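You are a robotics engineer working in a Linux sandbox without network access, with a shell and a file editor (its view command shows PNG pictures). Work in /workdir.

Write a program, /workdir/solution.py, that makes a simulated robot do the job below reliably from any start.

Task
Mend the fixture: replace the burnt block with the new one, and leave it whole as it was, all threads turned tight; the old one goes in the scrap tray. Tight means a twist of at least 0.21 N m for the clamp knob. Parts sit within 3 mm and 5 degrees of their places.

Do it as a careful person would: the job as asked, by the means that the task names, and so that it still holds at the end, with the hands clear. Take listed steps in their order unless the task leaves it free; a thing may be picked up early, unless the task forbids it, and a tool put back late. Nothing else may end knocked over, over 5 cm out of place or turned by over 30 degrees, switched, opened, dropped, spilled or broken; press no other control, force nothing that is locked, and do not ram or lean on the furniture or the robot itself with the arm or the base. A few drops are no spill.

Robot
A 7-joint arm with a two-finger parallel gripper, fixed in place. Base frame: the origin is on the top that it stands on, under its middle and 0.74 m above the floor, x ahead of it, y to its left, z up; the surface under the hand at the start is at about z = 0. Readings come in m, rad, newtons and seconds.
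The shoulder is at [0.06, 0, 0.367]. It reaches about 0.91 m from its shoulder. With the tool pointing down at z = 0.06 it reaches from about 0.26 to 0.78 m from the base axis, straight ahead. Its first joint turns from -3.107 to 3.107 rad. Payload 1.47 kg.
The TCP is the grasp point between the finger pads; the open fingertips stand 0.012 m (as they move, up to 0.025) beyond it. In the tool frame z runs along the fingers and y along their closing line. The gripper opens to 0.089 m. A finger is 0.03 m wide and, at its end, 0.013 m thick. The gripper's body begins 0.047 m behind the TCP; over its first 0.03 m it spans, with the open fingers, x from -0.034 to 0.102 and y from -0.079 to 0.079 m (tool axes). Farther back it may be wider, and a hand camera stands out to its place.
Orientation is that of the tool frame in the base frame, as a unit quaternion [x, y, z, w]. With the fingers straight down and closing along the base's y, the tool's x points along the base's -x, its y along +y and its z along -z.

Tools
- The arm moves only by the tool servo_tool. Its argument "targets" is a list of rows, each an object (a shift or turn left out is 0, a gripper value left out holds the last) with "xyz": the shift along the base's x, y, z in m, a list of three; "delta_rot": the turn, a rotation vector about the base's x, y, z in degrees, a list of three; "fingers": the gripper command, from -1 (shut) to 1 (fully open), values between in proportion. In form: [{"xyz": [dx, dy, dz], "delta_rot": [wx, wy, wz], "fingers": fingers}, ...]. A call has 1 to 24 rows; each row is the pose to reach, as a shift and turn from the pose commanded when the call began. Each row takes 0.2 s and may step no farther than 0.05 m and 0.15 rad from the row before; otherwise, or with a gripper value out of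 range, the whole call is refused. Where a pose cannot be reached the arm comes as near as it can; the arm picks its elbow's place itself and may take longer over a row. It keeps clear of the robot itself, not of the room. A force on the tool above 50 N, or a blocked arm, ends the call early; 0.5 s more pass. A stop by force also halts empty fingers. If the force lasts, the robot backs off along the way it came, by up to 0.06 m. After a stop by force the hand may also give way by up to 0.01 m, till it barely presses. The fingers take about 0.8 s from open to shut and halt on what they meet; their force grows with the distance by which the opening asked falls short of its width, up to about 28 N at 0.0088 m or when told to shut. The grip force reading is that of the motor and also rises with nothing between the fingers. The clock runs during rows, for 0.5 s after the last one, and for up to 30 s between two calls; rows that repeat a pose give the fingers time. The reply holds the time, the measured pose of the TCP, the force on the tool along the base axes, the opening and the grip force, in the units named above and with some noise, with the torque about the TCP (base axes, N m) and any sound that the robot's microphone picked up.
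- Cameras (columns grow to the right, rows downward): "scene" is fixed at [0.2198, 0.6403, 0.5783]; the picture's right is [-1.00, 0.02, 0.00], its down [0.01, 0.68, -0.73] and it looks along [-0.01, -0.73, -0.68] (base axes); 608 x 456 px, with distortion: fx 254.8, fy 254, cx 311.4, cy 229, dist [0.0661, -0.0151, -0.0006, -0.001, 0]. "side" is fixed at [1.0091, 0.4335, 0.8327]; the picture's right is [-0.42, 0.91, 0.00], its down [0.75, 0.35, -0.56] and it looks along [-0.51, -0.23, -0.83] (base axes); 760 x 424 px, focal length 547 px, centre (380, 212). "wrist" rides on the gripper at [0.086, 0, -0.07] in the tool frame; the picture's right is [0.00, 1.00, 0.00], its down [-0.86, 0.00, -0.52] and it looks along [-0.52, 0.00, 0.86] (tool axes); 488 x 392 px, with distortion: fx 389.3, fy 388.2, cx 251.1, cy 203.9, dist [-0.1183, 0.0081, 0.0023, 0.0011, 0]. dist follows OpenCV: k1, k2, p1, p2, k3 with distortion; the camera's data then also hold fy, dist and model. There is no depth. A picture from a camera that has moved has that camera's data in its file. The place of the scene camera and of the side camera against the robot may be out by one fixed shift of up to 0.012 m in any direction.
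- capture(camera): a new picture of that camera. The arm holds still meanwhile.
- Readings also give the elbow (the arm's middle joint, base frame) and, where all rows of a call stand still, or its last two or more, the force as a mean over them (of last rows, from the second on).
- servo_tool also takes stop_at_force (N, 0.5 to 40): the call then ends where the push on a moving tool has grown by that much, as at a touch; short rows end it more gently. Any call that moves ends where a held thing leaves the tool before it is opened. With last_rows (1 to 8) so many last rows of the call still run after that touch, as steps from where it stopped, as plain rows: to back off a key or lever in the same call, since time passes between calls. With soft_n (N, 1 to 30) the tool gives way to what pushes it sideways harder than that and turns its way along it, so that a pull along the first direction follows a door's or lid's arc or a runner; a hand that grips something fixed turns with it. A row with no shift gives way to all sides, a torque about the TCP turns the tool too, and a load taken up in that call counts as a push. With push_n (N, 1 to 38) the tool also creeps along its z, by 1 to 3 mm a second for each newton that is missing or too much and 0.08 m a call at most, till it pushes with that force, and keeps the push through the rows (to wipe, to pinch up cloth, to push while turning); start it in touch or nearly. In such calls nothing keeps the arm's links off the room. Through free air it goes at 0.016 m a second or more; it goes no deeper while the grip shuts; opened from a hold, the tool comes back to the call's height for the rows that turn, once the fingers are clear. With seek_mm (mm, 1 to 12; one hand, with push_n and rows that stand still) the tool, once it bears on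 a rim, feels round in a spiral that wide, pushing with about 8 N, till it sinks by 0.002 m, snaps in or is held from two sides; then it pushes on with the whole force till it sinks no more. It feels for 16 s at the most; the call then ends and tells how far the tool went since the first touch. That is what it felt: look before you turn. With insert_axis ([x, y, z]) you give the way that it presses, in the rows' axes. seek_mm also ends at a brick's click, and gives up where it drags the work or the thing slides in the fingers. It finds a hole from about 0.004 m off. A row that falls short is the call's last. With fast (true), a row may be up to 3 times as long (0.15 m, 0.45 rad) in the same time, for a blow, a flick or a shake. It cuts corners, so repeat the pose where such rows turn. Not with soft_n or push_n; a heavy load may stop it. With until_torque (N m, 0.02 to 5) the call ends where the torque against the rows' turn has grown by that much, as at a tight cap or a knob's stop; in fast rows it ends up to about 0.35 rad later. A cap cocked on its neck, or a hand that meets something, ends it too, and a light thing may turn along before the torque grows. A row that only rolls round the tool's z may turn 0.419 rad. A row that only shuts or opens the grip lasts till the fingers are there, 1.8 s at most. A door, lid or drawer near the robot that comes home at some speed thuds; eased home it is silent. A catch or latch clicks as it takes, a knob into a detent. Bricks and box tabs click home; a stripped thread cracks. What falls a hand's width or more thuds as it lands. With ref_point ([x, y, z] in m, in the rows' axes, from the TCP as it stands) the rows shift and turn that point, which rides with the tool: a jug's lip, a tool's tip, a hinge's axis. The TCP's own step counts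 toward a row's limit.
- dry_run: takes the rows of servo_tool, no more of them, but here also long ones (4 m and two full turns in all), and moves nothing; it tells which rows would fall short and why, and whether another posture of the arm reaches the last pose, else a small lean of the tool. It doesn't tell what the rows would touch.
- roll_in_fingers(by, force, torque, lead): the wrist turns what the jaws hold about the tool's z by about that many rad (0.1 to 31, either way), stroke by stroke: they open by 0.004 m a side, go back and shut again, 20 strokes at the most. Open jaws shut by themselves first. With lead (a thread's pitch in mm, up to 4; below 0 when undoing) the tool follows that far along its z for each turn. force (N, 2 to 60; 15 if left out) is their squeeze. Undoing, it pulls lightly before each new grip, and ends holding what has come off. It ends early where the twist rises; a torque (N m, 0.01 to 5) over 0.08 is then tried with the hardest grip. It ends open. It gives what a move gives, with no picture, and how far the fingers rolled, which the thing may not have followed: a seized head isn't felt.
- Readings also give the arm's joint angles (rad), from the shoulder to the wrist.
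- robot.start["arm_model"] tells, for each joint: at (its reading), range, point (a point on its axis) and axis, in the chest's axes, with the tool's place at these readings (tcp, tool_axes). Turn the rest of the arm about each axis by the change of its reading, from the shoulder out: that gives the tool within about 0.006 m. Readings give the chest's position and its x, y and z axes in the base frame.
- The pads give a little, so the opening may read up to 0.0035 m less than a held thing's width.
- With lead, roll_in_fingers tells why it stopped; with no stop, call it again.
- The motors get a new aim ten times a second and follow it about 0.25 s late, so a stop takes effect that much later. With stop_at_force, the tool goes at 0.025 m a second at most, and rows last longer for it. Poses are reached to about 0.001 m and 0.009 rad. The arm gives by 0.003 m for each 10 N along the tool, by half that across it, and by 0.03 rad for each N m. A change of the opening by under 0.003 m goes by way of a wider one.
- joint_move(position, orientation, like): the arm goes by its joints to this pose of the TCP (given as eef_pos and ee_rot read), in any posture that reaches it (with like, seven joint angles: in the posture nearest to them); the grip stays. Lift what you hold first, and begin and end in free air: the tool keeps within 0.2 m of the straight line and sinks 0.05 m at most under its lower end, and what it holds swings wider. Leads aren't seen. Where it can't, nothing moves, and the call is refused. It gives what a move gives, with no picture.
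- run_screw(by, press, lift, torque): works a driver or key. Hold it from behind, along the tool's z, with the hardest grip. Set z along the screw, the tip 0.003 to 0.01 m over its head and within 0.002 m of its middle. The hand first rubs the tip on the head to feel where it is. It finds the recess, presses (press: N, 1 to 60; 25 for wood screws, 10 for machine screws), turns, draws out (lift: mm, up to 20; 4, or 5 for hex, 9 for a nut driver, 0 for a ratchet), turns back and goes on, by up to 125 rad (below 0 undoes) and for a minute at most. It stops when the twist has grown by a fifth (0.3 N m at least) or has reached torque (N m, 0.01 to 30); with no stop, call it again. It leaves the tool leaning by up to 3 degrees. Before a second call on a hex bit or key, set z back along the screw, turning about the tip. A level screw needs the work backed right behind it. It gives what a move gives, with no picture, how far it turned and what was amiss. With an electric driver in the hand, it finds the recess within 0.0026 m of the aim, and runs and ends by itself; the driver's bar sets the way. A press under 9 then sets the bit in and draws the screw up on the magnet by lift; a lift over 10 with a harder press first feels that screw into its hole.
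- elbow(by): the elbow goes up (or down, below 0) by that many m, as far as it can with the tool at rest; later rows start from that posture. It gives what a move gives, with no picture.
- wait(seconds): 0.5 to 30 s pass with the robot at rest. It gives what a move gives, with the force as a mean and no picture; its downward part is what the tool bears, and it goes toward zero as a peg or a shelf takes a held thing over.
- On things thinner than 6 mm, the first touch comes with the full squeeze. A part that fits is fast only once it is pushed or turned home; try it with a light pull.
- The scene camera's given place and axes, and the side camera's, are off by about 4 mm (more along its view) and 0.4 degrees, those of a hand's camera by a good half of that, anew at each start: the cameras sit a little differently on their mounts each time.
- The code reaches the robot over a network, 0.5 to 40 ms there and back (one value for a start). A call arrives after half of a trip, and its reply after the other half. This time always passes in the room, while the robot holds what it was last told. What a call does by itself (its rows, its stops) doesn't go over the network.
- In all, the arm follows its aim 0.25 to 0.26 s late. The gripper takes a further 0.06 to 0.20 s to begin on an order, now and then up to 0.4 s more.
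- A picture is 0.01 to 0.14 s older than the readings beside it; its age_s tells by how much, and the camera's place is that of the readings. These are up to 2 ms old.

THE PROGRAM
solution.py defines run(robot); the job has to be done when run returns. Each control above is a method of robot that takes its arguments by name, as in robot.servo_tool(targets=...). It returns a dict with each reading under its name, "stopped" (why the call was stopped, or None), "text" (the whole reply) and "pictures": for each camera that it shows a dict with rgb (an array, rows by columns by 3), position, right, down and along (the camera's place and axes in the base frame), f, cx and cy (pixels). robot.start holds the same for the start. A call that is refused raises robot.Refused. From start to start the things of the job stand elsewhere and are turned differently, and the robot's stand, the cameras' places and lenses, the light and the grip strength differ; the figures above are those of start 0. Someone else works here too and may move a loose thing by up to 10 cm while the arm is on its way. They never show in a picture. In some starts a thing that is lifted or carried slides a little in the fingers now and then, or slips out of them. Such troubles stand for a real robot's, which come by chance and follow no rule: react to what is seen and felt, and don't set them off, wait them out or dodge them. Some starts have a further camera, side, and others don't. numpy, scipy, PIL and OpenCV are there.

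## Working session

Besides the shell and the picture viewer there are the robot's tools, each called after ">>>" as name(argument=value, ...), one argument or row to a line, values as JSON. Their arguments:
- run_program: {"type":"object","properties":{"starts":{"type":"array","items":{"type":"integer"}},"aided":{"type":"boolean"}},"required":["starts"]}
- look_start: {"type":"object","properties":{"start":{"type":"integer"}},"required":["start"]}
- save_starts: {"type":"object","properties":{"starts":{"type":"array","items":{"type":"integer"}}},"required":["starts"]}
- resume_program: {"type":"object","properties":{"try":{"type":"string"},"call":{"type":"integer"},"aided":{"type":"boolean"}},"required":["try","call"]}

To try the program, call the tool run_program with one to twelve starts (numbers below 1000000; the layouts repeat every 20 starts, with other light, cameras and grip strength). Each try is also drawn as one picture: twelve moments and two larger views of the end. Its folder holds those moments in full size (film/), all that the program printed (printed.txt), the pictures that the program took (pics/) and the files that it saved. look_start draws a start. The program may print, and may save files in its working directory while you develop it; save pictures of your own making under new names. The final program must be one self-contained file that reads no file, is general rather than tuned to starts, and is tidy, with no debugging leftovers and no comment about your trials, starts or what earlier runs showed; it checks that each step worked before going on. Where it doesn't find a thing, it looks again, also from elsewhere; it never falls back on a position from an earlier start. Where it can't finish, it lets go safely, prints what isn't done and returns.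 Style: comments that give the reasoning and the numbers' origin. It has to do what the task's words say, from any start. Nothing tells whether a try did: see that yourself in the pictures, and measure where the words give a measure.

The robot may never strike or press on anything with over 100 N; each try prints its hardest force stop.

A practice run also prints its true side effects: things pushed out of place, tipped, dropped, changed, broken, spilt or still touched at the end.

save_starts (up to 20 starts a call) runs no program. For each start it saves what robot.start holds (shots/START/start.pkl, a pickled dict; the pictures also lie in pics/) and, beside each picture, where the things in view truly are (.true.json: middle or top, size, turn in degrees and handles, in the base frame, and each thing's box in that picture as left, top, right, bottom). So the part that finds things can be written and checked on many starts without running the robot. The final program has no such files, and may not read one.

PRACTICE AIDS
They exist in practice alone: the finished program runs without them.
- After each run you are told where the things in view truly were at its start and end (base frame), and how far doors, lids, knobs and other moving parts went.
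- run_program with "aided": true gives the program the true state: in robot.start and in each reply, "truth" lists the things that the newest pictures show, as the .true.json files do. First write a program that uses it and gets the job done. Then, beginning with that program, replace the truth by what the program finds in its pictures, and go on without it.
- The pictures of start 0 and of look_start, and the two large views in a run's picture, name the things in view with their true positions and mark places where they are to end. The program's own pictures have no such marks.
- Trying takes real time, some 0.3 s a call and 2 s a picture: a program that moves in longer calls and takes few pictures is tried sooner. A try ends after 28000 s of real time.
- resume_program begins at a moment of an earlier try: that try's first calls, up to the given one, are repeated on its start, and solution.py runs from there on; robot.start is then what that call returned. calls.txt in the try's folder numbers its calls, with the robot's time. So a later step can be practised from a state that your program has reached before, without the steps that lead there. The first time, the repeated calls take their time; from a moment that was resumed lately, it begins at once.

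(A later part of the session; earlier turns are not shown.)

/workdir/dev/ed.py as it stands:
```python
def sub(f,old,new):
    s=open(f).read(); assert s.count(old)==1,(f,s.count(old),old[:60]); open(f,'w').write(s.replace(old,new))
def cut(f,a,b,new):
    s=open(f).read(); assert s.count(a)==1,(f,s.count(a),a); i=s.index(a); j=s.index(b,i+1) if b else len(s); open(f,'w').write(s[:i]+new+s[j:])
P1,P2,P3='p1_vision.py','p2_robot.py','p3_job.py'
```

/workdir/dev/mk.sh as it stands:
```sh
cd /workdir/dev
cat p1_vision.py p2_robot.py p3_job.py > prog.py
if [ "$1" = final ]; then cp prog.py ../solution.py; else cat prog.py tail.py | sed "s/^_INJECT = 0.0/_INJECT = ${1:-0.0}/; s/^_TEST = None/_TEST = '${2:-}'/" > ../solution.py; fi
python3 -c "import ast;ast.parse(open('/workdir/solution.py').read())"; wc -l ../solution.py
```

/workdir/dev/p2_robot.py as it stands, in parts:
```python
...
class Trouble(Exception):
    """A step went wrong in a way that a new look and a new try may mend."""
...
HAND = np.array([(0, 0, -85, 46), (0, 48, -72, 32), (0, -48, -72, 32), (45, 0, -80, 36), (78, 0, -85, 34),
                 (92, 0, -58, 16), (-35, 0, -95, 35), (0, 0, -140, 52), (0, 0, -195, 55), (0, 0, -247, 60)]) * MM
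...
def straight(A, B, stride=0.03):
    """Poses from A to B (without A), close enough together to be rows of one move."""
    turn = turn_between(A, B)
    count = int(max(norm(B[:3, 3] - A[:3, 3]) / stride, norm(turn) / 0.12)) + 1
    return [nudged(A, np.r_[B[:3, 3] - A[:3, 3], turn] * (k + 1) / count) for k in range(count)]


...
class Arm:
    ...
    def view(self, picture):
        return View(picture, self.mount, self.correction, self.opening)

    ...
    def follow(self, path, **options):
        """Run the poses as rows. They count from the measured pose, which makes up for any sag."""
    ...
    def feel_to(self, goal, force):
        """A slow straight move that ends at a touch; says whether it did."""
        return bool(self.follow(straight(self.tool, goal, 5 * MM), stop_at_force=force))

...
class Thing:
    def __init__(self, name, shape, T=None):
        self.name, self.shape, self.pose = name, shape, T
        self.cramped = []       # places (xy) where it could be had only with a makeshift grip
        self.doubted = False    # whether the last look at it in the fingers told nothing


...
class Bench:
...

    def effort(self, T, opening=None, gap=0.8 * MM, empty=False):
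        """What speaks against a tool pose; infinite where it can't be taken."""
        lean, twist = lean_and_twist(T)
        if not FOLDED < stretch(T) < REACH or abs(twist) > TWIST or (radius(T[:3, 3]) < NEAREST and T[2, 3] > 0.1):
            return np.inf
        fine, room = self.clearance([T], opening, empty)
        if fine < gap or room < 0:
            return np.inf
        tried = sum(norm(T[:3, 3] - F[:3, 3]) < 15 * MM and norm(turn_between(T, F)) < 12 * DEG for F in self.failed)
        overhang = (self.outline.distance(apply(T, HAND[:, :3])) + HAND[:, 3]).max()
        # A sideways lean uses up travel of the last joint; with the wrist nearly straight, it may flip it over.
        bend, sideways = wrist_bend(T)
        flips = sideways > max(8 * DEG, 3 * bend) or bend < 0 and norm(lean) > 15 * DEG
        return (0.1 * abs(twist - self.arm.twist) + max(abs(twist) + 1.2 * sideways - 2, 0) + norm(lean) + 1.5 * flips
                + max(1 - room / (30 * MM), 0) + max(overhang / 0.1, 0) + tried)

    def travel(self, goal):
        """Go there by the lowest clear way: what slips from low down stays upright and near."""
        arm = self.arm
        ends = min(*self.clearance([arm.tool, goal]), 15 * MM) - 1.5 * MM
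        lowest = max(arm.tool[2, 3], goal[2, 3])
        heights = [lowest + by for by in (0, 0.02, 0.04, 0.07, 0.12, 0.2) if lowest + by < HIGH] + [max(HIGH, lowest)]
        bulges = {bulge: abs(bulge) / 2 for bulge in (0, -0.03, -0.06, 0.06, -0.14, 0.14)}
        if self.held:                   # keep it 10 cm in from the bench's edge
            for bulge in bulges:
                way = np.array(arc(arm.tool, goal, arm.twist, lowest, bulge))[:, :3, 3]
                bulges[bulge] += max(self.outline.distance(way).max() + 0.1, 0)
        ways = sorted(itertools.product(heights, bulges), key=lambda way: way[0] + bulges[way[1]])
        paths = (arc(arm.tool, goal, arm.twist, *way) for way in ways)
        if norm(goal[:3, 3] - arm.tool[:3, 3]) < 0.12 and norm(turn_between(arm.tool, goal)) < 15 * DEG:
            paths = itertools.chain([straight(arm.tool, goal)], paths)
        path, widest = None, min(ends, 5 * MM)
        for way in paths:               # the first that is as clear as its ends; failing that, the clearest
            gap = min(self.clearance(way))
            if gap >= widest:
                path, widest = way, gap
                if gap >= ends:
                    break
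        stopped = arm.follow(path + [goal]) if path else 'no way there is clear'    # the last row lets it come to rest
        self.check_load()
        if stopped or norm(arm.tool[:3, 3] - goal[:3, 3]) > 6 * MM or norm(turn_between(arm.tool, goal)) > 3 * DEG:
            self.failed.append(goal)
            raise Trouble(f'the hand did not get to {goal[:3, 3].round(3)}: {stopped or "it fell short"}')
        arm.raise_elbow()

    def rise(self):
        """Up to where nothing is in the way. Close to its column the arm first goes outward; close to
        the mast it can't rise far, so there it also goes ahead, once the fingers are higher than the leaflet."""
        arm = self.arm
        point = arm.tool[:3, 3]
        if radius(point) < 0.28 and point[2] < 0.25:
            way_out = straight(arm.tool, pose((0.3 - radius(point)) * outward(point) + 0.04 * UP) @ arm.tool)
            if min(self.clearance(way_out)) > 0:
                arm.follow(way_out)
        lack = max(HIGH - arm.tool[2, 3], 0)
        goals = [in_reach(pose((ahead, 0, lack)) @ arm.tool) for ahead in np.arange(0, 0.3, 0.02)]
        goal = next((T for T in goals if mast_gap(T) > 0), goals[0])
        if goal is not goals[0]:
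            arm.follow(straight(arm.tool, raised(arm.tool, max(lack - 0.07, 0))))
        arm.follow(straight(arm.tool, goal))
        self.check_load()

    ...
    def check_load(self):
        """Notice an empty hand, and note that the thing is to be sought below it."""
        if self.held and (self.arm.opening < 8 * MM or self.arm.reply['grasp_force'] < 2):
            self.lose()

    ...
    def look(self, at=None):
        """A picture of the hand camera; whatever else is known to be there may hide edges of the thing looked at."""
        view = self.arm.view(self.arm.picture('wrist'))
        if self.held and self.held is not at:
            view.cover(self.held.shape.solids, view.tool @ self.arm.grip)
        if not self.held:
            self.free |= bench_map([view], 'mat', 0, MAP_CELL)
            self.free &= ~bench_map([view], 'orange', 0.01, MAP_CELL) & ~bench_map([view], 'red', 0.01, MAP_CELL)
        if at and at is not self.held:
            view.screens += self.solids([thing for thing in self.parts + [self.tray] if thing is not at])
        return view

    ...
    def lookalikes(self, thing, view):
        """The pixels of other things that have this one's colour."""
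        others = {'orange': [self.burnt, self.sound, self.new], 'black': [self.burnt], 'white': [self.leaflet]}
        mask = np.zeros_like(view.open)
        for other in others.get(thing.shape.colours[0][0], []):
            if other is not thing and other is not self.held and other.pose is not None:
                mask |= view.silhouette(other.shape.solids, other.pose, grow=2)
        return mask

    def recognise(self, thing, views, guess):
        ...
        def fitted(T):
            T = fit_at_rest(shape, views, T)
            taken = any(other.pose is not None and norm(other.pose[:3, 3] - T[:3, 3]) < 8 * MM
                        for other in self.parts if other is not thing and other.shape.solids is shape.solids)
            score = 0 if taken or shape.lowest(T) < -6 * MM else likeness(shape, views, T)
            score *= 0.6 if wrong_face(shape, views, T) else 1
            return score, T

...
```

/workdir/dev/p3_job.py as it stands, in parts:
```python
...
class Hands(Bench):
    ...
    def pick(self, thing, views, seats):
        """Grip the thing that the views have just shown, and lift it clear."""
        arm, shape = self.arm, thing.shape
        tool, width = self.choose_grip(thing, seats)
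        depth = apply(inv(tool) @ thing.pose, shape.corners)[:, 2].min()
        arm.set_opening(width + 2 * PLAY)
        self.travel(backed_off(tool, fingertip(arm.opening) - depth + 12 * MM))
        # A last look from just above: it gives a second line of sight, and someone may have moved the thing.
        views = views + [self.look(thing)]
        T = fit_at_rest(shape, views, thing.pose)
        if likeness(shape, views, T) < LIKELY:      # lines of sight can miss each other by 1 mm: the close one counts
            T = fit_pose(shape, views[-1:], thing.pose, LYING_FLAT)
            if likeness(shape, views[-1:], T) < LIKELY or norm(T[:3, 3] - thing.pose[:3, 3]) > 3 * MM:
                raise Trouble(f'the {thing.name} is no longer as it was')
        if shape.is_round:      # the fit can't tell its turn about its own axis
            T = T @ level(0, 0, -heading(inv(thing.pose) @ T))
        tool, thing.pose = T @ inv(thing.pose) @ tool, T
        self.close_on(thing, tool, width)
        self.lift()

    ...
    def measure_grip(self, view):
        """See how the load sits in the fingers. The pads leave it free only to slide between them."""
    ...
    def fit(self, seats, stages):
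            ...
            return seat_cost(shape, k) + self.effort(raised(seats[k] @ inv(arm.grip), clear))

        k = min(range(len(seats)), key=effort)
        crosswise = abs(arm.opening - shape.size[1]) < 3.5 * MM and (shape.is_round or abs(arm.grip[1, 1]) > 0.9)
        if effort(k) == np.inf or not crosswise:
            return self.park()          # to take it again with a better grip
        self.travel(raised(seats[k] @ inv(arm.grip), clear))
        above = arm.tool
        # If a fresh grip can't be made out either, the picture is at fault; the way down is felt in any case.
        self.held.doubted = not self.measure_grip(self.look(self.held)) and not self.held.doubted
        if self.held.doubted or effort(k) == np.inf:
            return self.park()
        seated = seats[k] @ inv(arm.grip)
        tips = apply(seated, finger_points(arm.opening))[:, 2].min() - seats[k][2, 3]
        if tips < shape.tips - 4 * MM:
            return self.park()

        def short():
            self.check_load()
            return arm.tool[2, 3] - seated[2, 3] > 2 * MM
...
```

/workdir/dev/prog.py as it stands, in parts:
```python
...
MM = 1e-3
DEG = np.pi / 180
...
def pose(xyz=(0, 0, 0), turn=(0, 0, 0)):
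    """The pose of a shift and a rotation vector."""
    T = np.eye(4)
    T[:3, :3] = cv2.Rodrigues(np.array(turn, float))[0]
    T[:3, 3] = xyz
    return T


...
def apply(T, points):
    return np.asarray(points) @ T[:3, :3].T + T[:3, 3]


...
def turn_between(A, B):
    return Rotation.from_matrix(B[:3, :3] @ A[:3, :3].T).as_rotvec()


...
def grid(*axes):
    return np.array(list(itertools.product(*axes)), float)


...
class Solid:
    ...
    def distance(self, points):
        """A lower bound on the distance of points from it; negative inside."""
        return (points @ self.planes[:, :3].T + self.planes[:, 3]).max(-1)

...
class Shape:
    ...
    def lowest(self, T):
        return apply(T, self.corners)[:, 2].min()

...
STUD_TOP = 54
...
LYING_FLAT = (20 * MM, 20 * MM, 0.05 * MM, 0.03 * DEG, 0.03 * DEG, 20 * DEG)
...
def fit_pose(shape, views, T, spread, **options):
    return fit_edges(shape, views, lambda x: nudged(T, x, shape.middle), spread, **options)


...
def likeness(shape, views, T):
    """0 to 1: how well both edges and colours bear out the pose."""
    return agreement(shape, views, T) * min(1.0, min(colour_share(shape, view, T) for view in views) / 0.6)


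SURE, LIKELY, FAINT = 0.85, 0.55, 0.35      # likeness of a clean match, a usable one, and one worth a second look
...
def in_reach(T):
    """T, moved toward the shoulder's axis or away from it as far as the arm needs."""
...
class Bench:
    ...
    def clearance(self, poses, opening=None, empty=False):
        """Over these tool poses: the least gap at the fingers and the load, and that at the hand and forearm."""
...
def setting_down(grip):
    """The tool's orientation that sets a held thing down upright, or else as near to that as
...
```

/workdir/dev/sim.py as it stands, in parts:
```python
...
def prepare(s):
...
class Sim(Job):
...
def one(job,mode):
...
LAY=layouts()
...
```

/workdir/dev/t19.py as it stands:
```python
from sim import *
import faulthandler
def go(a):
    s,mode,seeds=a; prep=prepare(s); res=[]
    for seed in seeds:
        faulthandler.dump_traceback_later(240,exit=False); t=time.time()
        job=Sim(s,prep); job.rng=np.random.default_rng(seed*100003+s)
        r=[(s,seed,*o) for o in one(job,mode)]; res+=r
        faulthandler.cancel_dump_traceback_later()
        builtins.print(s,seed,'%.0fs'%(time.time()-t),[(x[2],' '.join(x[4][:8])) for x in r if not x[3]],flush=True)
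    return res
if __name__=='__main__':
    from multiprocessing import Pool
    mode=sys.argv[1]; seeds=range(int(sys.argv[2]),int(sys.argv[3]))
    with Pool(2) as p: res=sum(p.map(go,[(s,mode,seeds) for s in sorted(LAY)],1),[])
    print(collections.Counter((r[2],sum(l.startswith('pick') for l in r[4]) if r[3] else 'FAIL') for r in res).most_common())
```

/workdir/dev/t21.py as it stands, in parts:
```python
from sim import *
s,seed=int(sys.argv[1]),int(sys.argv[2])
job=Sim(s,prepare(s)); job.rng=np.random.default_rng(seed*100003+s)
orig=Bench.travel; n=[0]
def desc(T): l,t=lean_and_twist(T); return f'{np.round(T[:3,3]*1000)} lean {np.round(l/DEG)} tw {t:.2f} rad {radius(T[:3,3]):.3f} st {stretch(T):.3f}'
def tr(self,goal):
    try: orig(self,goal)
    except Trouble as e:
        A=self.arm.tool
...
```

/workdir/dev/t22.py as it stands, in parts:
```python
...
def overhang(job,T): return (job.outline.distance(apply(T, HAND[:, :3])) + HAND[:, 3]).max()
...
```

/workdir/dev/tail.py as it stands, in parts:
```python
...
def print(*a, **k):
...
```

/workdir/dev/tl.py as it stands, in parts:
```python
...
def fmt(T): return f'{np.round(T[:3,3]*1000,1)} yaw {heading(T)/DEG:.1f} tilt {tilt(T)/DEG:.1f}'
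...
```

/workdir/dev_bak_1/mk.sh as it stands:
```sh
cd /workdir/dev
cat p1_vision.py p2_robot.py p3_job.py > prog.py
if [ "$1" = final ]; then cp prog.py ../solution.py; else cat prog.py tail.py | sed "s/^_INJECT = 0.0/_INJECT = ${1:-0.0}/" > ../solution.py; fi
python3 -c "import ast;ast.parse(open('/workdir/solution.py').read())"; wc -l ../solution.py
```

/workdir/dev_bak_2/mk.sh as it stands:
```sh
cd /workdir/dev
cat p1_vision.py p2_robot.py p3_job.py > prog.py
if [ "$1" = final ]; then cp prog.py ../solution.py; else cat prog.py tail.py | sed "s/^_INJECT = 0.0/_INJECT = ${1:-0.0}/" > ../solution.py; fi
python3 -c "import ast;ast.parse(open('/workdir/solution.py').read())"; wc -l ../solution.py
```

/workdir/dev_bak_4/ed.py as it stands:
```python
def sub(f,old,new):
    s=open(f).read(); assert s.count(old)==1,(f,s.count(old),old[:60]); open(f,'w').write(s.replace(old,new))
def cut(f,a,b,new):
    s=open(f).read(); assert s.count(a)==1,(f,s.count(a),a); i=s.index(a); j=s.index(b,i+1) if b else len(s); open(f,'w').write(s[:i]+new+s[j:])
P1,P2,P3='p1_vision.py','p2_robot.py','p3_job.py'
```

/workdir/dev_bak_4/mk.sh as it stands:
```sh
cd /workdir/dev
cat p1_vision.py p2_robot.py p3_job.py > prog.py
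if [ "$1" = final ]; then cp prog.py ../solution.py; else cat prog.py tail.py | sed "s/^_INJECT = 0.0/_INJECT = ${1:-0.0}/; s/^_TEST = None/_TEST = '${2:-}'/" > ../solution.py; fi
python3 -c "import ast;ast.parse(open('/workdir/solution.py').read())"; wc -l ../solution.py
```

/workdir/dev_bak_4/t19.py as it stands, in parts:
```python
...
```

```bash
cd /workdir/dev; python3 - <<'EOF'
from ed import *
# doubts
sub(P2,'''        self.doubted = False    # whether the last look at it in the fingers told nothing
''','''        self.doubted = {}       # for each check, whether it held things up last time

    def in_doubt(self, check, passed):
        """A failed check calls for a fresh start. If it then fails again, the picture is at fault (the hand's
        shade dulls colours and edges), and the work goes on by feel."""
        self.doubted[check] = not passed and not self.doubted.get(check)
        return self.doubted[check]
''')
sub(P3,'''        # If a fresh grip can't be made out either, the picture is at fault; the way down is felt in any case.
        self.held.doubted = not self.measure_grip(self.look(self.held)) and not self.held.doubted
        if self.held.doubted or effort(k) == np.inf:
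''','''        if self.held.in_doubt('in the fingers', self.measure_grip(self.look(self.held))) or effort(k) == np.inf:
''')
cut(P3,'''        if likeness(shape, views, T) < LIKELY:      # lines''','''        if shape.is_round:      # the fit''','''        seen = likeness(shape, views, T) >= LIKELY
        if not seen:            # lines of sight can miss each other by 1 mm: then the close one counts
            T = fit_pose(shape, views[-1:], thing.pose, LYING_FLAT)
            seen = likeness(shape, views[-1:], T) >= LIKELY and norm(T[:3, 3] - thing.pose[:3, 3]) < 3 * MM
        if thing.in_doubt('where it was', seen):
            raise Trouble(f'the {thing.name} is no longer as it was')
        T = T if seen else thing.pose
''')
# overhang
sub(P2,'''        overhang = (self.outline.distance(apply(T, HAND[:, :3])) + HAND[:, 3]).max()
''','')
sub(P2,'''max(overhang / 0.1, 0) + tried)
''','''max(self.overhang(T) / 0.1, 0) + tried)
''')
sub(P2,'''    def effort(self, T, opening=None, gap''','''    def overhang(self, T):
        """How far the hand stands out over the bench's outline."""
        return (self.outline.distance(apply(T, HAND[:, :3])) + HAND[:, 3]).max()

    def effort(self, T, opening=None, gap''')
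sub(P2,'''        tried = sum(norm(T[:3, 3] - F[:3, 3]) < 15 * MM and norm(turn_between(T, F)) < 12 * DEG for F in self.failed)
''','''        tried = sum(1.5 * (1 - apart / 0.08) for F in self.failed       # what failed will fail close by, too
                    if (apart := norm(T[:3, 3] - F[:3, 3])) < 0.08 and norm(turn_between(T, F)) < 20 * DEG)
''')
sub(P2,'''        stopped = arm.follow(path + [goal]) if path else 'no way there is clear'    # the last row lets it come to rest
''','''        stopped = self.go_along(path + [goal]) if path else 'no way there is clear'     # a last row to come to rest
''')
sub(P2,'''    def rise(self):
''','''    def go_along(self, path):
        """A wall may stand at the mat's edge, 2 cm beyond the outline: from near there on, the hand feels its way."""
        arm = self.arm
        for outside, leg in itertools.groupby(path, lambda T: self.overhang(T) > 15 * MM):
            stopped = arm.follow(list(leg), **({'stop_at_force': 10} if outside else {}))
            if stopped:
                self.check_load()
                arm.feel_to(straight(arm.tool, arm.before, 0.02)[0], 15)
                return stopped
        return None

    def rise(self):
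''')
# leaflet
sub(P2,'''[thing for thing in self.parts + [self.tray] if thing is not at]''','''[thing for thing in self.things if thing is not at]''')
sub(P2,'''        """The pixels of other things that have this one's colour."""
        others = {'orange': [self.burnt, self.sound, self.new], 'black': [self.burnt], 'white': [self.leaflet]}
        mask = np.zeros_like(view.open)
        for other in others.get(thing.shape.colours[0][0], []):
''','''        """The pixels of other things that have this one's colour, and of the leaflet, which pictures every part."""
        others = {'orange': [self.burnt, self.sound, self.new], 'black': [self.burnt]}
        mask = np.zeros_like(view.open)
        for other in others.get(thing.shape.colours[0][0], []) + [self.leaflet]:
''')
sub(P2,'''            score = 0 if taken or shape.lowest(T) < -6 * MM else likeness(shape, views, T)
''','''            borne = -6 < shape.lowest(T) / MM < STUD_TOP + 15        # neither sunk nor afloat, as far as one view tells
            score = likeness(shape, views, T) if borne and not taken else 0
''')
EOF
grep -n "self.failed" p2_robot.py p3_job.py; sed -n '/def park/,/def scrap/p' p3_job.py
```

```text
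p2_robot.py:261:        self.failed = []                    # tool poses that led to trouble
p2_robot.py:298:        tried = sum(1.5 * (1 - apart / 0.08) for F in self.failed       # what failed will fail close by, too
p2_robot.py:331:            self.failed.append(goal)
p3_job.py:139:        self.failed.append(tool)
p3_job.py:222:            self.failed.append(raised(tool, 3 * MM))
    def park(self):
        """Set the load down on bare mat: near by, in easy reach, and with up to 5 cm of room round it."""
        arm, shape = self.arm, self.held.shape
        cells = np.insert(bench_cells(MAP_CELL), 2, 2 * MM, axis=2)
        room = (cv2.distanceTransform(self.free.astype(np.uint8), cv2.DIST_L2, 5) - 0.5) * MAP_CELL
        for solid, T in self.solids(self.things) + [(solid, np.eye(4)) for solid in STAND]:
            room[self.free] = np.minimum(room[self.free], solid.distance(apply(inv(T), cells[self.free])))
        places = cells[::3, ::3][room[::3, ::3] > 25 * MM][:, :2]
        # If it will still lie toppled, the next grip has to lean: that needs mid reach, and the arm's plane.
        tool, quarters = setting_down(arm.grip)
        toppled = quarters > 0
        far, way = norm(places - SHOULDER[:2], axis=1), unit(places - SHOULDER[:2])
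        easy = (0.38, 0.48) if toppled else (0.32, 0.58)
        costs = 3 * norm(places - arm.tool[:2, 3], axis=1) + (10 + 10 * toppled) * np.abs(far - np.clip(far, *easy))
        costs += sum(2 * (norm(places - xy, axis=1) < 0.06) for xy in self.held.cramped)

        def fingertips(width):
            aside = width / 2 + PLAY + 13 * MM
            return grid((-15 * MM, 15 * MM), (-aside, aside), (fingertip(width),))

        # The fingers need room both to let it go, and to come for it again with the proper grip.
        fingers = apply(inv(arm.grip), fingertips(arm.opening))
        if not toppled and not shape.is_round:
            fingers = np.vstack([fingers, apply(proper_grip(shape), fingertips(shape.size[1]))])

        def room_round(points):
            at = ((places[:, None] + points[:, :2] - BENCH_CORNER) / MAP_CELL).round().astype(int)
            return room[tuple(np.clip(at, 0, np.array(room.shape) - 1).T)].min(0)

        spots = []
        for turn in np.arange(-180, 180, 15) * DEG:
            yaw = heading(arm.tool) + np.pi + turn
            T = shape.resting(level(0, 0, yaw) @ tool @ arm.grip, np.zeros(2))
            askew = 1.5 * toppled * np.abs(way @ (np.sin(yaw), -np.cos(yaw)))
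            left = np.minimum(room_round(apply(T, shape.points)), room_round(apply(T, fingers)) + 10 * MM)
            spots += [(xy, yaw, 0, cost + 0.2 * abs(turn) - 25 * min(gap, 0.05))
                      for xy, cost, gap in zip(places, costs + askew, left) if gap > 14 * MM and cost < 3 + 2 * toppled]
        self.set_down(spots, sequel=self.righting_effort(tool, quarters))

    def righting_effort(self, tool, quarters):
        """For a load that this tool orientation leaves toppled: a measure of how hard it is to right from a spot."""
        shape = self.held.shape
        lying = shape.resting(tool @ self.arm.grip, np.zeros(2))
        grips = {}
        for T, width, _ in sorted(makeshift_grips(shape, lying) if quarters else (), key=lambda grip: grip[-1]):
            if setting_down(inv(T) @ lying)[1] < quarters:
                grips.setdefault(tuple(T[:3, :3].round(2).ravel()), (T, width))       # one for each orientation

        def effort(xy, yaw):
            least = min((self.grip_effort(level(*xy, yaw) @ T, width) for T, width in grips.values()), default=0)
            return np.clip(least - 1, 0, 4)         # the lean alone costs about 1

        return effort

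    def scrap(self):
```

```bash
cd /workdir/dev; bash mk.sh; python3 - <<'EOF'
from sim import *
for s in (18,19): builtins.print(s,[fmt(T) for T in LAY[s][1]])
EOF
(OMP_NUM_THREADS=1 python3 t21.py 18 3 1 > /tmp/o1.txt &  OMP_NUM_THREADS=1 python3 t21.py 19 1 1 >/tmp/o2.txt; wait); cat /tmp/o1.txt; echo; cat /tmp/o2.txt
```

```text
1915 ../solution.py
18 ['[519.5 250.1   0. ] yaw 0.1 tilt 0.0', '[515. -19.   0.] yaw 176.4 tilt 0.0', '[331.4 208.9   0. ] yaw 12.5 tilt 0.0', '[479.9 145.5   0. ] yaw 69.0 tilt 0.0']
19 ['[429.7 100.1   0. ] yaw 0.1 tilt 0.0', '[487.4 365.2   0. ] yaw -8.2 tilt 0.0', '[711.3 131.8   0. ] yaw 164.4 tilt 0.0', '[191.7 269.8   0. ] yaw 161.0 tilt 0.0']
FROM [192. 347.  56.] lean [-54. -12.   0.] tw 1.35 rad 0.371 st 0.361 [24.2  0.2] 
TO [244. 340. 145.] lean [ 0.  0. -0.] tw 1.35 rad 0.386 st 0.311 [70.4 84. ] None
   h 0.15 b 0.00 worst at 1/14 [68.5 -5.1] [192. 347. 115.] lean [-54. -12.   0.] tw 1.35 rad 0.371 st 0.336
   h 0.15 b 0.06 worst at 1/14 [68.5 -5.1] [192. 347. 115.] lean [-54. -12.   0.] tw 1.35 rad 0.371 st 0.336
   h 0.19 b 0.00 worst at 1/17 [60.9 -5.2] [192. 347. 107.] lean [-54. -12.   0.] tw 1.35 rad 0.371 st 0.339
   h 0.19 b 0.06 worst at 1/17 [60.9 -5.2] [192. 347. 107.] lean [-54. -12.   0.] tw 1.35 rad 0.371 st 0.339
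   h 0.20 b 0.00 worst at 1/17 [66.7 -5.1] [192. 347. 113.] lean [-54. -12.   0.] tw 1.35 rad 0.371 st 0.336
   h 0.20 b 0.06 worst at 1/17 [66.7 -5.1] [192. 347. 113.] lean [-54. -12.   0.] tw 1.35 rad 0.371 st 0.336
   h 0.37 b 0.00 worst at 1/29 [66.1 -5.2] [192. 347. 113.] lean [-54. -12.   0.] tw 1.35 rad 0.371 st 0.337
   h 0.37 b 0.06 worst at 1/29 [66.1 -5.2] [192. 347. 113.] lean [-54. -12.   0.] tw 1.35 rad 0.371 st 0.337

FROM [168. 459.  46.] lean [-53. -14.   0.] tw 1.32 rad 0.472 st 0.436 [15.9 10.5] 
TO [187. 467. 190.] lean [-0.  0.  0.] tw -1.52 rad 0.484 st 0.414 [75.6 32.6] None
   h 0.19 b 0.00 worst at 3/34 [87.4 -1.3] [168. 459. 161.] lean [-53. -14.   0.] tw 1.32 rad 0.472 st 0.399
   h 0.19 b 0.06 worst at 3/34 [87.4 -1.3] [168. 459. 161.] lean [-53. -14.   0.] tw 1.32 rad 0.472 st 0.399
   h 0.23 b 0.00 worst at 3/37 [87.4 -1.5] [168. 459. 151.] lean [-53. -14.   0.] tw 1.32 rad 0.472 st 0.401
   h 0.23 b 0.06 worst at 3/37 [87.4 -1.5] [168. 459. 151.] lean [-53. -14.   0.] tw 1.32 rad 0.472 st 0.401
   h 0.20 b 0.00 worst at 3/35 [87.4 -1.5] [168. 459. 149.] lean [-53. -14.   0.] tw 1.32 rad 0.472 st 0.402
   h 0.20 b 0.06 worst at 3/35 [87.4 -1.5] [168. 459. 149.] lean [-53. -14.   0.] tw 1.32 rad 0.472 st 0.402
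   h 0.37 b 0.00 worst at 2/46 [87.4 -1.2] [168. 459. 134.] lean [-53. -14.   0.] tw 1.32 rad 0.472 st 0.405
   h 0.37 b 0.06 worst at 2/46 [87.4 -1.2] [168. 459. 134.] lean [-53. -14.   0.] tw 1.32 rad 0.472 st 0.405
```

```bash
cd /workdir/dev; python3 - <<'EOF'
from ed import *
sub(P2,'''            self.failed.append(goal)
            raise''','''            self.failed.append(goal)
            if not path:
                self.step_out()
            raise''')
sub(P2,'''    def rise(self):
''','''    def step_out(self):
        """Hemmed in, the hand goes a few centimetres to where it has most room."""
        arm = self.arm
        least = min(*self.clearance([arm.tool]), 5 * MM) - 1.5 * MM
        ways = [straight(arm.tool, in_reach(pose(step) @ arm.tool), 0.01)
                for step in grid((-40, 0, 40), (-40, 0, 40), (15,)) * MM]
        ways = [way for way in ways if min(self.clearance(way)) > least]
        self.go_along(max(ways, key=lambda way: sum(self.clearance(way[-1:])), default=[]))

    def rise(self):
''')
sub(P3,'''        places = cells[::3, ::3][room[::3, ::3] > 25 * MM][:, :2]
        # If it will still lie toppled, the next grip has to lean: that needs mid reach, and the arm's plane.
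        tool, quarters = setting_down(arm.grip)
        toppled = quarters > 0
''','''        # If it will still lie toppled, the next grip has to lean: that needs mid reach, and the arm's plane.
        tool, quarters = setting_down(arm.grip)
        toppled = quarters > 0
        some = np.s_[::5, ::5] if toppled else np.s_[::3, ::3]      # those places take longer to weigh
        places = cells[some][room[some] > 25 * MM][:, :2]
''')
EOF
bash mk.sh; awk 'length>120' prog.py; sed -i 's/faulthandler.dump_traceback_later(240,exit=False); //; /cancel_dump/d' t19.py; for a in "18 3" "19 1" "19 3"; do set -- $a; OMP_NUM_THREADS=1 python3 - $1 $2 <<'EOF' &
from sim import *
s,seed=int(sys.argv[1]),int(sys.argv[2]); t=time.time()
job=Sim(s,prepare(s)); job.rng=np.random.default_rng(seed*100003+s)
for o in one(job,'drop')[2:]: builtins.print(s,seed,o[0],o[1],' '.join(o[2][:10]))
builtins.print(time.time()-t)
EOF
done; wait
```

```text
1927 ../solution.py
18 3 scrap True drop[499, 324]t90d11 pick44/0 down[341, 211]t90
18 3 new True drop[506, 139]t0d34 pick30/0 seat
18 3 plate True drop[532, 175]t0d3 pick56/0 down[345, 354]t0 pick54/0 seat
18 3 knob True drop[443, 355]t70d43 pick32/15 down[241, 340]t0 noview pick32/0 seat
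66.59503197669983
19 3 scrap True drop[458, 170]t0d11 pick44/0 down[711, 133]t0
19 3 new True drop[301, 187]t180d27 pick30/35 down[416, 199]t90 pick30/35 down[209, 445]t0 noview pick30/0 !the hand did not get to [0.482 0.1 !the hand did not get to [0.482 0.1 seat
19 3 plate True drop[539, -8]t0d12 pick54/0 seat
19 3 knob True drop[522, 1]t70d38 pick32/15 down[571, -65]t0 pick32/0 seat
116.54776215553284
19 1 scrap True drop[406, 20]t90d21 pick30/35 down[711, 133]t0
19 1 new True drop[350, 250]t180d10 pick44/35 down[415, 197]t90 pick44/35 down[210, 459]t0 noview pick30/0 !the hand did not get to [0.482 0.1 seat
19 1 plate True drop[482, -7]t0d2 pick54/0 seat
19 1 knob True drop[450, 167]t70d5 pick32/15 down[570, -81]t0 pick32/0 seat
117.3288745880127
```

```bash
cd /workdir/dev; bash mk.sh 0.3; (OMP_NUM_THREADS=1 nohup python3 t19.py drop 4 6 > /tmp/sim3.txt 2>&1 &)
```

```text
1927 ../solution.py
```

>>> run_program(
  starts=[225,231,235,238,239,220,223,227],
  aided=true,
)

```text
start 225: the program ran to its end; ended at 1151 s after 449 calls; force stops 0; side effects: none; picture: runs/042_start225/film.png
truly, at the start (base frame, m): block middle [0.2, -0.522, 0.026], turned 90.0 degrees; block middle [0.215, -0.662, 0.01], turned -8.0 degrees; guide plate middle [0.2, -0.47, 0.036], turned 90.0 degrees; clamp knob middle [0.2, -0.47, 0.057], turned 90.0 degrees; burnt block middle [0.2, -0.418, 0.026], turned 90.0 degrees; scrap top [0.1, -0.209, 0.004], turned 55.0 degrees; fixture leaflet middle [-0.04, -0.586, 0.133], turned 87.0 degrees; scrap tray middle [0.1, -0.209, 0.014], turned 55.0 degrees
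truly, at the end (base frame, m): block middle [0.2, -0.522, 0.026], turned 90.0 degrees; block middle [0.2, -0.418, 0.026], turned -90.0 degrees; guide plate middle [0.2, -0.47, 0.036], turned 89.0 degrees; clamp knob middle [0.2, -0.47, 0.057], turned 45.0 degrees; burnt block middle [0.101, -0.211, 0.014], turned 56.0 degrees; scrap top [0.1, -0.209, 0.004], turned 55.0 degrees; fixture leaflet middle [-0.04, -0.586, 0.133], turned 87.0 degrees
#55 inj knob z 0.092
#134 inj new block z 0.093
#158 LOST new block z 0.062
#204 the new block has turned in the fingers; trying again
#207 the new block has turned in the fingers; trying again
#208 the hand did not get to [-0.02  -0.31   0.048]: no way there is clear; trying again
#284 LOST guide plate z 0.067
#336 inj knob z 0.055
#448 The fixture is mended; the knob took 0.37 N m.
cpu 250 calls 449

start 231: the program ran to its end; ended at 1016 s after 343 calls; force stops 0; side effects: none; picture: runs/042_start231/film.png
truly, at the start (base frame, m): block middle [0.472, 0.25, 0.026], turned -180.0 degrees; block middle [0.667, 0.131, 0.01], turned 39.0 degrees; guide plate middle [0.42, 0.25, 0.036], turned -180.0 degrees; clamp knob middle [0.42, 0.25, 0.057], turned -180.0 degrees; burnt block middle [0.368, 0.25, 0.026], turned -180.0 degrees; scrap top [0.16, 0.29, 0.004], turned 160.0 degrees; scrap tray middle [0.16, 0.29, 0.014], turned 160.0 degrees
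truly, at the end (base frame, m): block middle [0.472, 0.25, 0.026], turned -180.0 degrees; block middle [0.368, 0.25, 0.026], turned 0.0 degrees; guide plate middle [0.424, 0.284, 0.043], turned 179.0 degrees; clamp knob middle [0.42, 0.13, 0.015], turned 135.0 degrees; burnt block middle [0.159, 0.291, 0.014], turned -110.0 degrees; scrap top [0.16, 0.29, 0.004], turned 160.0 degrees; scrap tray middle [0.16, 0.29, 0.014], turned 160.0 degrees
#75 inj guide plate z 0.061
#99 inj burnt block z 0.070
#143 inj new block z 0.034
#155 LOST new block z 0.033
#236 inj guide plate z 0.085
#251 the fingers have no room at the guide plate; trying again
#342 Stopped: the guide plate is nowhere to be seen. Not done: put the plate on, put the knob on and tighten it.
cpu 355 calls 343

start 235: the program ran to its end; ended at 871 s after 327 calls; force stops 0; side effects: none; picture: runs/042_start235/film.png
truly, at the start (base frame, m): block middle [0.409, 0.197, 0.026], turned 45.0 degrees; block middle [0.505, 0.058, 0.01], turned 44.0 degrees; guide plate middle [0.445, 0.233, 0.036], turned 45.0 degrees; clamp knob middle [0.445, 0.233, 0.057], turned 45.0 degrees; burnt block middle [0.482, 0.27, 0.026], turned 45.0 degrees; scrap top [0.653, 0.365, 0.004], turned 19.0 degrees; exchange stand middle [0.187, 0.206, 0.005], turned 48.0 degrees; scrap tray middle [0.653, 0.365, 0.014], turned 19.0 degrees
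truly, at the end (base frame, m): block middle [0.409, 0.197, 0.026], turned 45.0 degrees; block middle [0.483, 0.27, 0.026], turned 45.0 degrees; guide plate middle [0.446, 0.234, 0.036], turned 44.0 degrees; clamp knob middle [0.445, 0.233, 0.057], turned -56.0 degrees; burnt block middle [0.653, 0.364, 0.019], turned -71.0 degrees; scrap top [0.654, 0.366, 0.004], turned 20.0 degrees; fixture leaflet middle [0.326, 0.505, 0.133], turned 45.0 degrees; scrap tray middle [0.654, 0.366, 0.014], turned 20.0 degrees
#101 inj burnt block z 0.067
#122 inj burnt block z 0.092
#193 inj guide plate z 0.086
#207 LOST guide plate z 0.017
#326 The fixture is mended; the knob took 0.38 N m.
cpu 105 calls 327

start 238: the program ran to its end; ended at 787 s after 331 calls; force stops 0; side effects: none; picture: runs/042_start238/film.png
truly, at the start (base frame, m): block middle [0.572, 0.25, 0.026], turned -180.0 degrees; block middle [0.483, 0.143, 0.01], turned -111.0 degrees; guide plate middle [0.52, 0.25, 0.036], turned -180.0 degrees; clamp knob middle [0.52, 0.25, 0.057], turned -180.0 degrees; burnt block middle [0.468, 0.25, 0.026], turned -180.0 degrees; scrap top [0.332, 0.209, 0.004], turned -168.0 degrees; scrap tray middle [0.332, 0.209, 0.014], turned -168.0 degrees; fixture leaflet middle [0.518, -0.012, 0.133], turned 179.0 degrees; exchange stand middle [0.731, 0.266, 0.005], turned 151.0 degrees
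truly, at the end (base frame, m): block middle [0.572, 0.25, 0.026], turned 180.0 degrees; block middle [0.468, 0.25, 0.026], turned 0.0 degrees; guide plate middle [0.519, 0.25, 0.036], turned 179.0 degrees; clamp knob middle [0.52, 0.25, 0.057], turned 78.0 degrees; burnt block middle [0.332, 0.209, 0.014], turned -168.0 degrees; scrap top [0.332, 0.209, 0.004], turned -168.0 degrees; fixture leaflet middle [0.518, -0.012, 0.133], turned 179.0 degrees; scrap tray middle [0.332, 0.209, 0.014], turned -168.0 degrees; exchange stand middle [0.731, 0.266, 0.005], turned 151.0 degrees
#82 inj guide plate z 0.085
#126 inj burnt block z 0.056
#167 inj new block z 0.053
#209 inj guide plate z 0.036
#242 inj knob z 0.034
#330 The fixture is mended; the knob took 0.36 N m.
cpu 63 calls 331

start 239: the program ran to its end; ended at 1775 s after 699 calls; force stops 1, the hardest at 50 N; side effects: none; picture: runs/042_start239/film.png
truly, at the start (base frame, m): block middle [0.378, 0.1, 0.026], turned 0.0 degrees; block middle [0.197, 0.269, 0.01], turned 161.0 degrees; guide plate middle [0.43, 0.1, 0.036], turned 0.0 degrees; clamp knob middle [0.43, 0.1, 0.057], turned 0.0 degrees; burnt block middle [0.482, 0.1, 0.026], turned 0.0 degrees; scrap top [0.712, 0.132, 0.004], turned -16.0 degrees; fixture leaflet middle [0.485, 0.362, 0.133], turned -8.0 degrees; exchange stand middle [0.213, 0.115, 0.005], turned -2.0 degrees; scrap tray middle [0.712, 0.132, 0.014], turned -16.0 degrees
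truly, at the end (base frame, m): block middle [0.378, 0.1, 0.026], turned 0.0 degrees; block middle [0.482, 0.1, 0.026], turned 0.0 degrees; guide plate middle [0.429, 0.1, 0.036], turned -180.0 degrees; clamp knob middle [0.503, -0.024, 0.015], turned 67.0 degrees; burnt block middle [0.71, 0.132, 0.014], turned -16.0 degrees; scrap top [0.712, 0.132, 0.004], turned -16.0 degrees; scrap tray middle [0.712, 0.132, 0.014], turned -16.0 degrees
#51 inj knob z 0.089
#75 inj guide plate z 0.090
#95 the fingers did not get hold of the guide plate; trying again
#114 the fingers did not get hold of the guide plate; trying again
#187 inj new block z 0.035
#242 inj guide plate z 0.084
#246 the hand did not get to [0.679 0.023 0.3  ]: it fell short; trying again
#270 the guide plate did not go in; trying again
#284 the guide plate did not go in; trying again
#377 inj knob z 0.056
#698 Stopped: it kept going wrong. Not done: put the knob on and tighten it.
cpu 614 calls 699

start 220: the program ran to its end; ended at 1237 s after 494 calls; force stops 0; side effects: none; picture: runs/042_start220/film.png
truly, at the start (base frame, m): block middle [0.572, 0.15, 0.026], turned -180.0 degrees; block middle [0.756, 0.249, 0.01], turned -113.0 degrees; guide plate middle [0.52, 0.15, 0.036], turned -180.0 degrees; clamp knob middle [0.52, 0.15, 0.057], turned -180.0 degrees; burnt block middle [0.468, 0.15, 0.026], turned -180.0 degrees; scrap top [0.251, 0.218, 0.004], turned -174.0 degrees; scrap tray middle [0.251, 0.218, 0.014], turned -174.0 degrees; fixture leaflet middle [0.517, -0.14, 0.133], turned 171.0 degrees; exchange stand middle [0.738, 0.086, 0.005], turned -160.0 degrees
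truly, at the end (base frame, m): block middle [0.572, 0.15, 0.026], turned 180.0 degrees; block middle [0.468, 0.15, 0.026], turned 180.0 degrees; guide plate middle [0.519, 0.15, 0.036], turned 179.0 degrees; clamp knob middle [0.52, 0.15, 0.057], turned -155.0 degrees; burnt block middle [0.222, 0.22, 0.014], turned 6.0 degrees; scrap top [0.251, 0.218, 0.004], turned -174.0 degrees; fixture leaflet middle [0.517, -0.14, 0.133], turned 171.0 degrees; exchange stand middle [0.738, 0.086, 0.005], turned -160.0 degrees
#103 inj burnt block z 0.066
#118 the fingers did not get hold of the burnt block; trying again
#188 inj new block z 0.043
#249 inj guide plate z 0.085
#333 inj knob z 0.086
#493 The fixture is mended; the knob took 0.36 N m.
cpu 252 calls 494

start 223: the program ran to its end; ended at 971 s after 385 calls; force stops 0; side effects: none; picture: runs/042_start223/film.png
truly, at the start (base frame, m): block middle [0.2, 0.378, 0.026], turned 90.0 degrees; block middle [0.316, 0.388, 0.01], turned -76.0 degrees; guide plate middle [0.2, 0.43, 0.036], turned 90.0 degrees; clamp knob middle [0.2, 0.43, 0.057], turned 90.0 degrees; burnt block middle [0.2, 0.482, 0.026], turned 90.0 degrees; scrap top [0.21, 0.735, 0.004], turned 89.0 degrees; exchange stand middle [0.146, 0.219, 0.005], turned 81.0 degrees; fixture leaflet middle [-0.144, 0.486, 0.133], turned 93.0 degrees; scrap tray middle [0.21, 0.735, 0.014], turned 89.0 degrees
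truly, at the end (base frame, m): block middle [0.2, 0.378, 0.026], turned 89.0 degrees; block middle [0.2, 0.482, 0.026], turned -90.0 degrees; guide plate middle [0.2, 0.43, 0.036], turned 89.0 degrees; clamp knob middle [0.2, 0.43, 0.057], turned -3.0 degrees; burnt block middle [0.209, 0.737, 0.014], turned 88.0 degrees; scrap top [0.21, 0.735, 0.004], turned 89.0 degrees; exchange stand middle [0.146, 0.219, 0.005], turned 81.0 degrees; fixture leaflet middle [-0.144, 0.486, 0.133], turned 93.0 degrees
#65 inj knob z 0.088
#91 inj guide plate z 0.087
#146 inj burnt block z 0.055
#188 inj new block z 0.074
#229 inj guide plate z 0.086
#269 inj knob z 0.065
#384 The fixture is mended; the knob took 0.37 N m.
cpu 170 calls 385

start 227: the program ran to its end; ended at 713 s after 299 calls; force stops 0; side effects: tn knob on the floor; picture: runs/042_start227/film.png
truly, at the start (base frame, m): block middle [0.25, -0.572, 0.026], turned 90.0 degrees; block middle [0.2, -0.7, 0.01], turned 27.0 degrees; guide plate middle [0.25, -0.52, 0.036], turned 90.0 degrees; clamp knob middle [0.25, -0.52, 0.057], turned 90.0 degrees; burnt block middle [0.25, -0.468, 0.026], turned 90.0 degrees; scrap top [0.262, -0.324, 0.004], turned 101.0 degrees; scrap tray middle [0.262, -0.324, 0.014], turned 101.0 degrees
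truly, at the end (base frame, m): block middle [0.25, -0.572, 0.026], turned 90.0 degrees; block middle [0.25, -0.468, 0.026], turned 90.0 degrees; guide plate middle [0.25, -0.52, 0.036], turned 90.0 degrees; burnt block middle [0.264, -0.347, 0.014], turned 99.0 degrees; scrap top [0.262, -0.324, 0.004], turned 101.0 degrees; scrap tray middle [0.262, -0.324, 0.014], turned 101.0 degrees; exchange stand middle [0.317, -0.705, 0.005], turned 63.0 degrees; fixture leaflet middle [-0.068, -0.465, 0.133], turned 80.0 degrees
#63 inj knob z 0.091
#110 inj burnt block z 0.065
#133 inj new block z 0.033
#225 inj knob z 0.125
#298 Stopped: the knob is nowhere to be seen. Not done: put the knob on and tighten it.
cpu 114 calls 299
```

```bash
cd /workdir; echo 239; grep -B6 -A3 "passed its limit" runs/042_start239/log.txt | cut -c1-300; sed -n '/#377 /,$p' runs/042_start239/log.txt | grep -E "recognise2|close_on|let_go|grip |trying|done" | cut -c1-190 | head -40
```

```text
239
   #100 t=362.2 servo_tool {} [0.5232, 0.0157, 0.1354] j7 0.06 force: [-0.3, -0.6, 0.4] | mean force: [0.07, -0.04, -0.35] | wrist_torque: [0.02, 0.01, 0.02] | width: 0.0764 | grasp_force: 0.1
   #101 at [0.5184, 0.0147, 0.0425] [-0.241, 0.574, 0.232, 2.246, -0.367, 0.356, -1.096] lack 0.003
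   #102 t=367.2 elbow {'by': 0.0062543998683201015} [0.5184, 0.0149, 0.0427] j7 -1.15 force: [0.0, -0.1, -0.1] | wrist_torque: [0.05, 0.03, 0.02] | width: 0.0764 | grasp_force: 0.0
      like 0.53 edges 0.53 colour 0.70
 #103 close_on guide plate [519.7, 16.0, 0.0] yaw -10.1 tilt 0.0 lean [ 0.  0. -0.] twist -1.36 w 0.056
   #111 settled [-0.4  0.9  1. ] [-0.  -0.  -0.4]
   #112 t=376.2 servo_tool {} [0.5207, 0.0176, 0.0364] j7 -1.13 force: [-1.2, -0.5, 1.6] | mean force: [-1.68, -0.12, 7.9] | wrist_torque: [-0.05, 0.05, -0.06] | width: 0.0002 | grasp_force: 22.0 | stopped in row 1: the force on the tool passed its limit at 50 N (the readings are from after the stop
   #113 t=377.5 servo_tool {} [0.5213, 0.0182, 0.0365] j7 -1.13 force: [0.5, 0.2, 0.2] | mean force: [0.32, -0.46, 0.5] | wrist_torque: [-0.01, 0.06, 0.0] | width: 0.0761 | grasp_force: 0.1
the fingers did not get hold of the guide plate; trying again
   #115 at [0.5226, 0.0195, 0.1377] [-0.225, 0.311, 0.262, 2.274, -0.143, 0.567, -1.037] lack -0.0
the knob has slipped out of the fingers; trying again
 #382 recognise2 knob 0.91 [529.9, -62.5, 30.0] yaw -0.1 tilt 180.0 ERR [-0.1, 0.5, -0.0] dyaw -50.1 truetilt 180
 #386 close_on knob [529.7, -62.5, 28.6] yaw -0.1 tilt 180.0 ERR [-0.3, 0.5, -1.4] dyaw -50.1 truetilt 180 lean [-16.  31.   0.] twist -0.47 w 0.032
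 #393 grip knob True [-13.1   0.2  11.3] pitch 152.2 ERR [1.7, -0.4, -2.8] dyaw 18.1 truetilt 90
 #395 let_go knob [499.4, -25.8, 28.5] yaw -14.9 tilt 179.8
 #402 recognise2 knob 1.00 [503.2, -24.4, 30.0] yaw -13.6 tilt 180.0 ERR [0.2, 0.6, -0.0] dyaw -49.6 truetilt 180
 #405 close_on knob [502.9, -24.6, 28.8] yaw -13.6 tilt 180.0 ERR [-0.1, 0.4, -1.2] dyaw -49.6 truetilt 180 lean [-12.  33.   0.] twist -0.34 w 0.032
 #417 grip knob True [-12.4   0.4  11.2] pitch 151.4 ERR [1.7, -0.1, -2.6] dyaw 10.9 truetilt 90
 #419 let_go knob [500.5, -24.7, 29.0] yaw -28.6 tilt 179.9
 #425 recognise2 knob 1.00 [503.5, -23.7, 30.0] yaw -33.8 tilt 180.0 ERR [0.5, 0.3, -0.0] dyaw -55.8 truetilt 180
 #428 close_on knob [503.3, -24.0, 28.6] yaw -33.8 tilt 180.0 ERR [0.3, 0.0, -1.4] dyaw -55.8 truetilt 180 lean [-24.  26.   0.] twist -0.74 w 0.032
 #439 grip knob True [-12.    0.2  11.1] pitch 151.6 ERR [2.2, 0.3, -1.9] dyaw 0.7 truetilt 90
 #441 let_go knob [500.8, -25.2, 29.2] yaw -64.1 tilt 179.8
 #447 recognise2 knob 1.00 [503.5, -24.7, 30.0] yaw -60.1 tilt 180.0
 #451 close_on knob [503.3, -24.6, 28.8] yaw -60.1 tilt 180.0 lean [-0. 35.  0.] twist -0.01 w 0.032
 #462 grip knob True [-12.4   0.3  12. ] pitch 151.5 ERR [1.5, -0.5, -2.4] dyaw 5.1 truetilt 90
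 #464 let_go knob [500.3, -24.4, 29.3] yaw -60.0 tilt 179.8
 #470 recognise2 knob 1.00 [504.7, -23.8, 30.0] yaw -70.7 tilt 180.0 ERR [0.7, 0.2, -0.0] dyaw -61.7 truetilt 180
 #474 close_on knob [504.5, -23.8, 28.7] yaw -70.7 tilt 180.0 ERR [0.5, 0.2, -1.3] dyaw -61.7 truetilt 180 lean [ 6. 34. -0.] twist 0.18 w 0.032
 #481 grip knob True [-12.5   0.1  10.9] pitch 151.6 ERR [2.1, -0.7, -2.2] dyaw 2.8 truetilt 90
 #483 let_go knob [499.9, -25.3, 28.9] yaw -55.8 tilt 179.8
 #489 recognise2 knob 1.00 [503.2, -24.4, 30.0] yaw -64.9 tilt 180.0
 #492 close_on knob [502.9, -24.3, 28.6] yaw -64.9 tilt 180.0 lean [ 5. 35. -0.] twist 0.13 w 0.032
 #504 grip knob True [-12.8   0.3  11.9] pitch 152.0 ERR [1.9, -0.2, -2.3] dyaw 5.8 truetilt 90
 #506 let_go knob [499.9, -24.7, 29.8] yaw -49.8 tilt 179.7
 #512 recognise2 knob 1.00 [502.4, -25.5, 30.0] yaw -49.5 tilt 180.0
 #515 close_on knob [502.1, -25.3, 28.7] yaw -49.5 tilt 180.0 lean [ 7. 34. -0.] twist 0.21 w 0.032
 #523 grip knob True [-13.    0.5  11.4] pitch 151.7 ERR [2.1, -0.2, -2.5] dyaw 10.4 truetilt 90
 #525 let_go knob [500.5, -24.2, 29.0] yaw -34.8 tilt 179.7
 #531 recognise2 knob 1.00 [504.3, -24.4, 30.0] yaw -35.4 tilt 180.0 ERR [0.3, -0.4, -0.0] dyaw -72.4 truetilt 180
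 #535 close_on knob [504.1, -24.1, 28.6] yaw -35.4 tilt 180.0 ERR [0.1, -0.1, -1.4] dyaw -72.4 truetilt 180 lean [ 1. 35. -0.] twist 0.04 w 0.032
 #547 grip knob True [-12.2   0.4  11.1] pitch 151.5 ERR [2.0, -0.1, -1.8] dyaw 11.8 truetilt 90
 #549 let_go knob [499.6, -50.3, 29.0] yaw -35.6 tilt 179.7
 #555 recognise2 knob 1.00 [503.9, -49.9, 30.0] yaw -35.8 tilt 180.0 ERR [-0.1, 0.1, -0.0] dyaw -72.8 truetilt 180
 #559 close_on knob [503.8, -49.5, 28.7] yaw -35.8 tilt 180.0 ERR [-0.2, 0.5, -1.3] dyaw -72.8 truetilt 180 lean [-8. 34.  0.] twist -0.23 w 0.032
 #567 grip knob True [-12.5   0.1  10.4] pitch 151.4 ERR [1.8, 0.3, -2.1] dyaw 5.9 truetilt 90
 #569 let_go knob [499.9, -25.3, 29.1] yaw -35.7 tilt 179.7
 #576 recognise2 knob 1.00 [503.4, -24.8, 30.0] yaw -35.0 tilt 180.0
 #579 close_on knob [503.2, -24.6, 28.8] yaw -35.0 tilt 180.0 lean [ 5. 35. -0.] twist 0.14 w 0.032
 #590 grip knob True [-12.4   0.1  11.1] pitch 151.6 ERR [1.8, 0.2, -2.0] dyaw 15.4 truetilt 90
```

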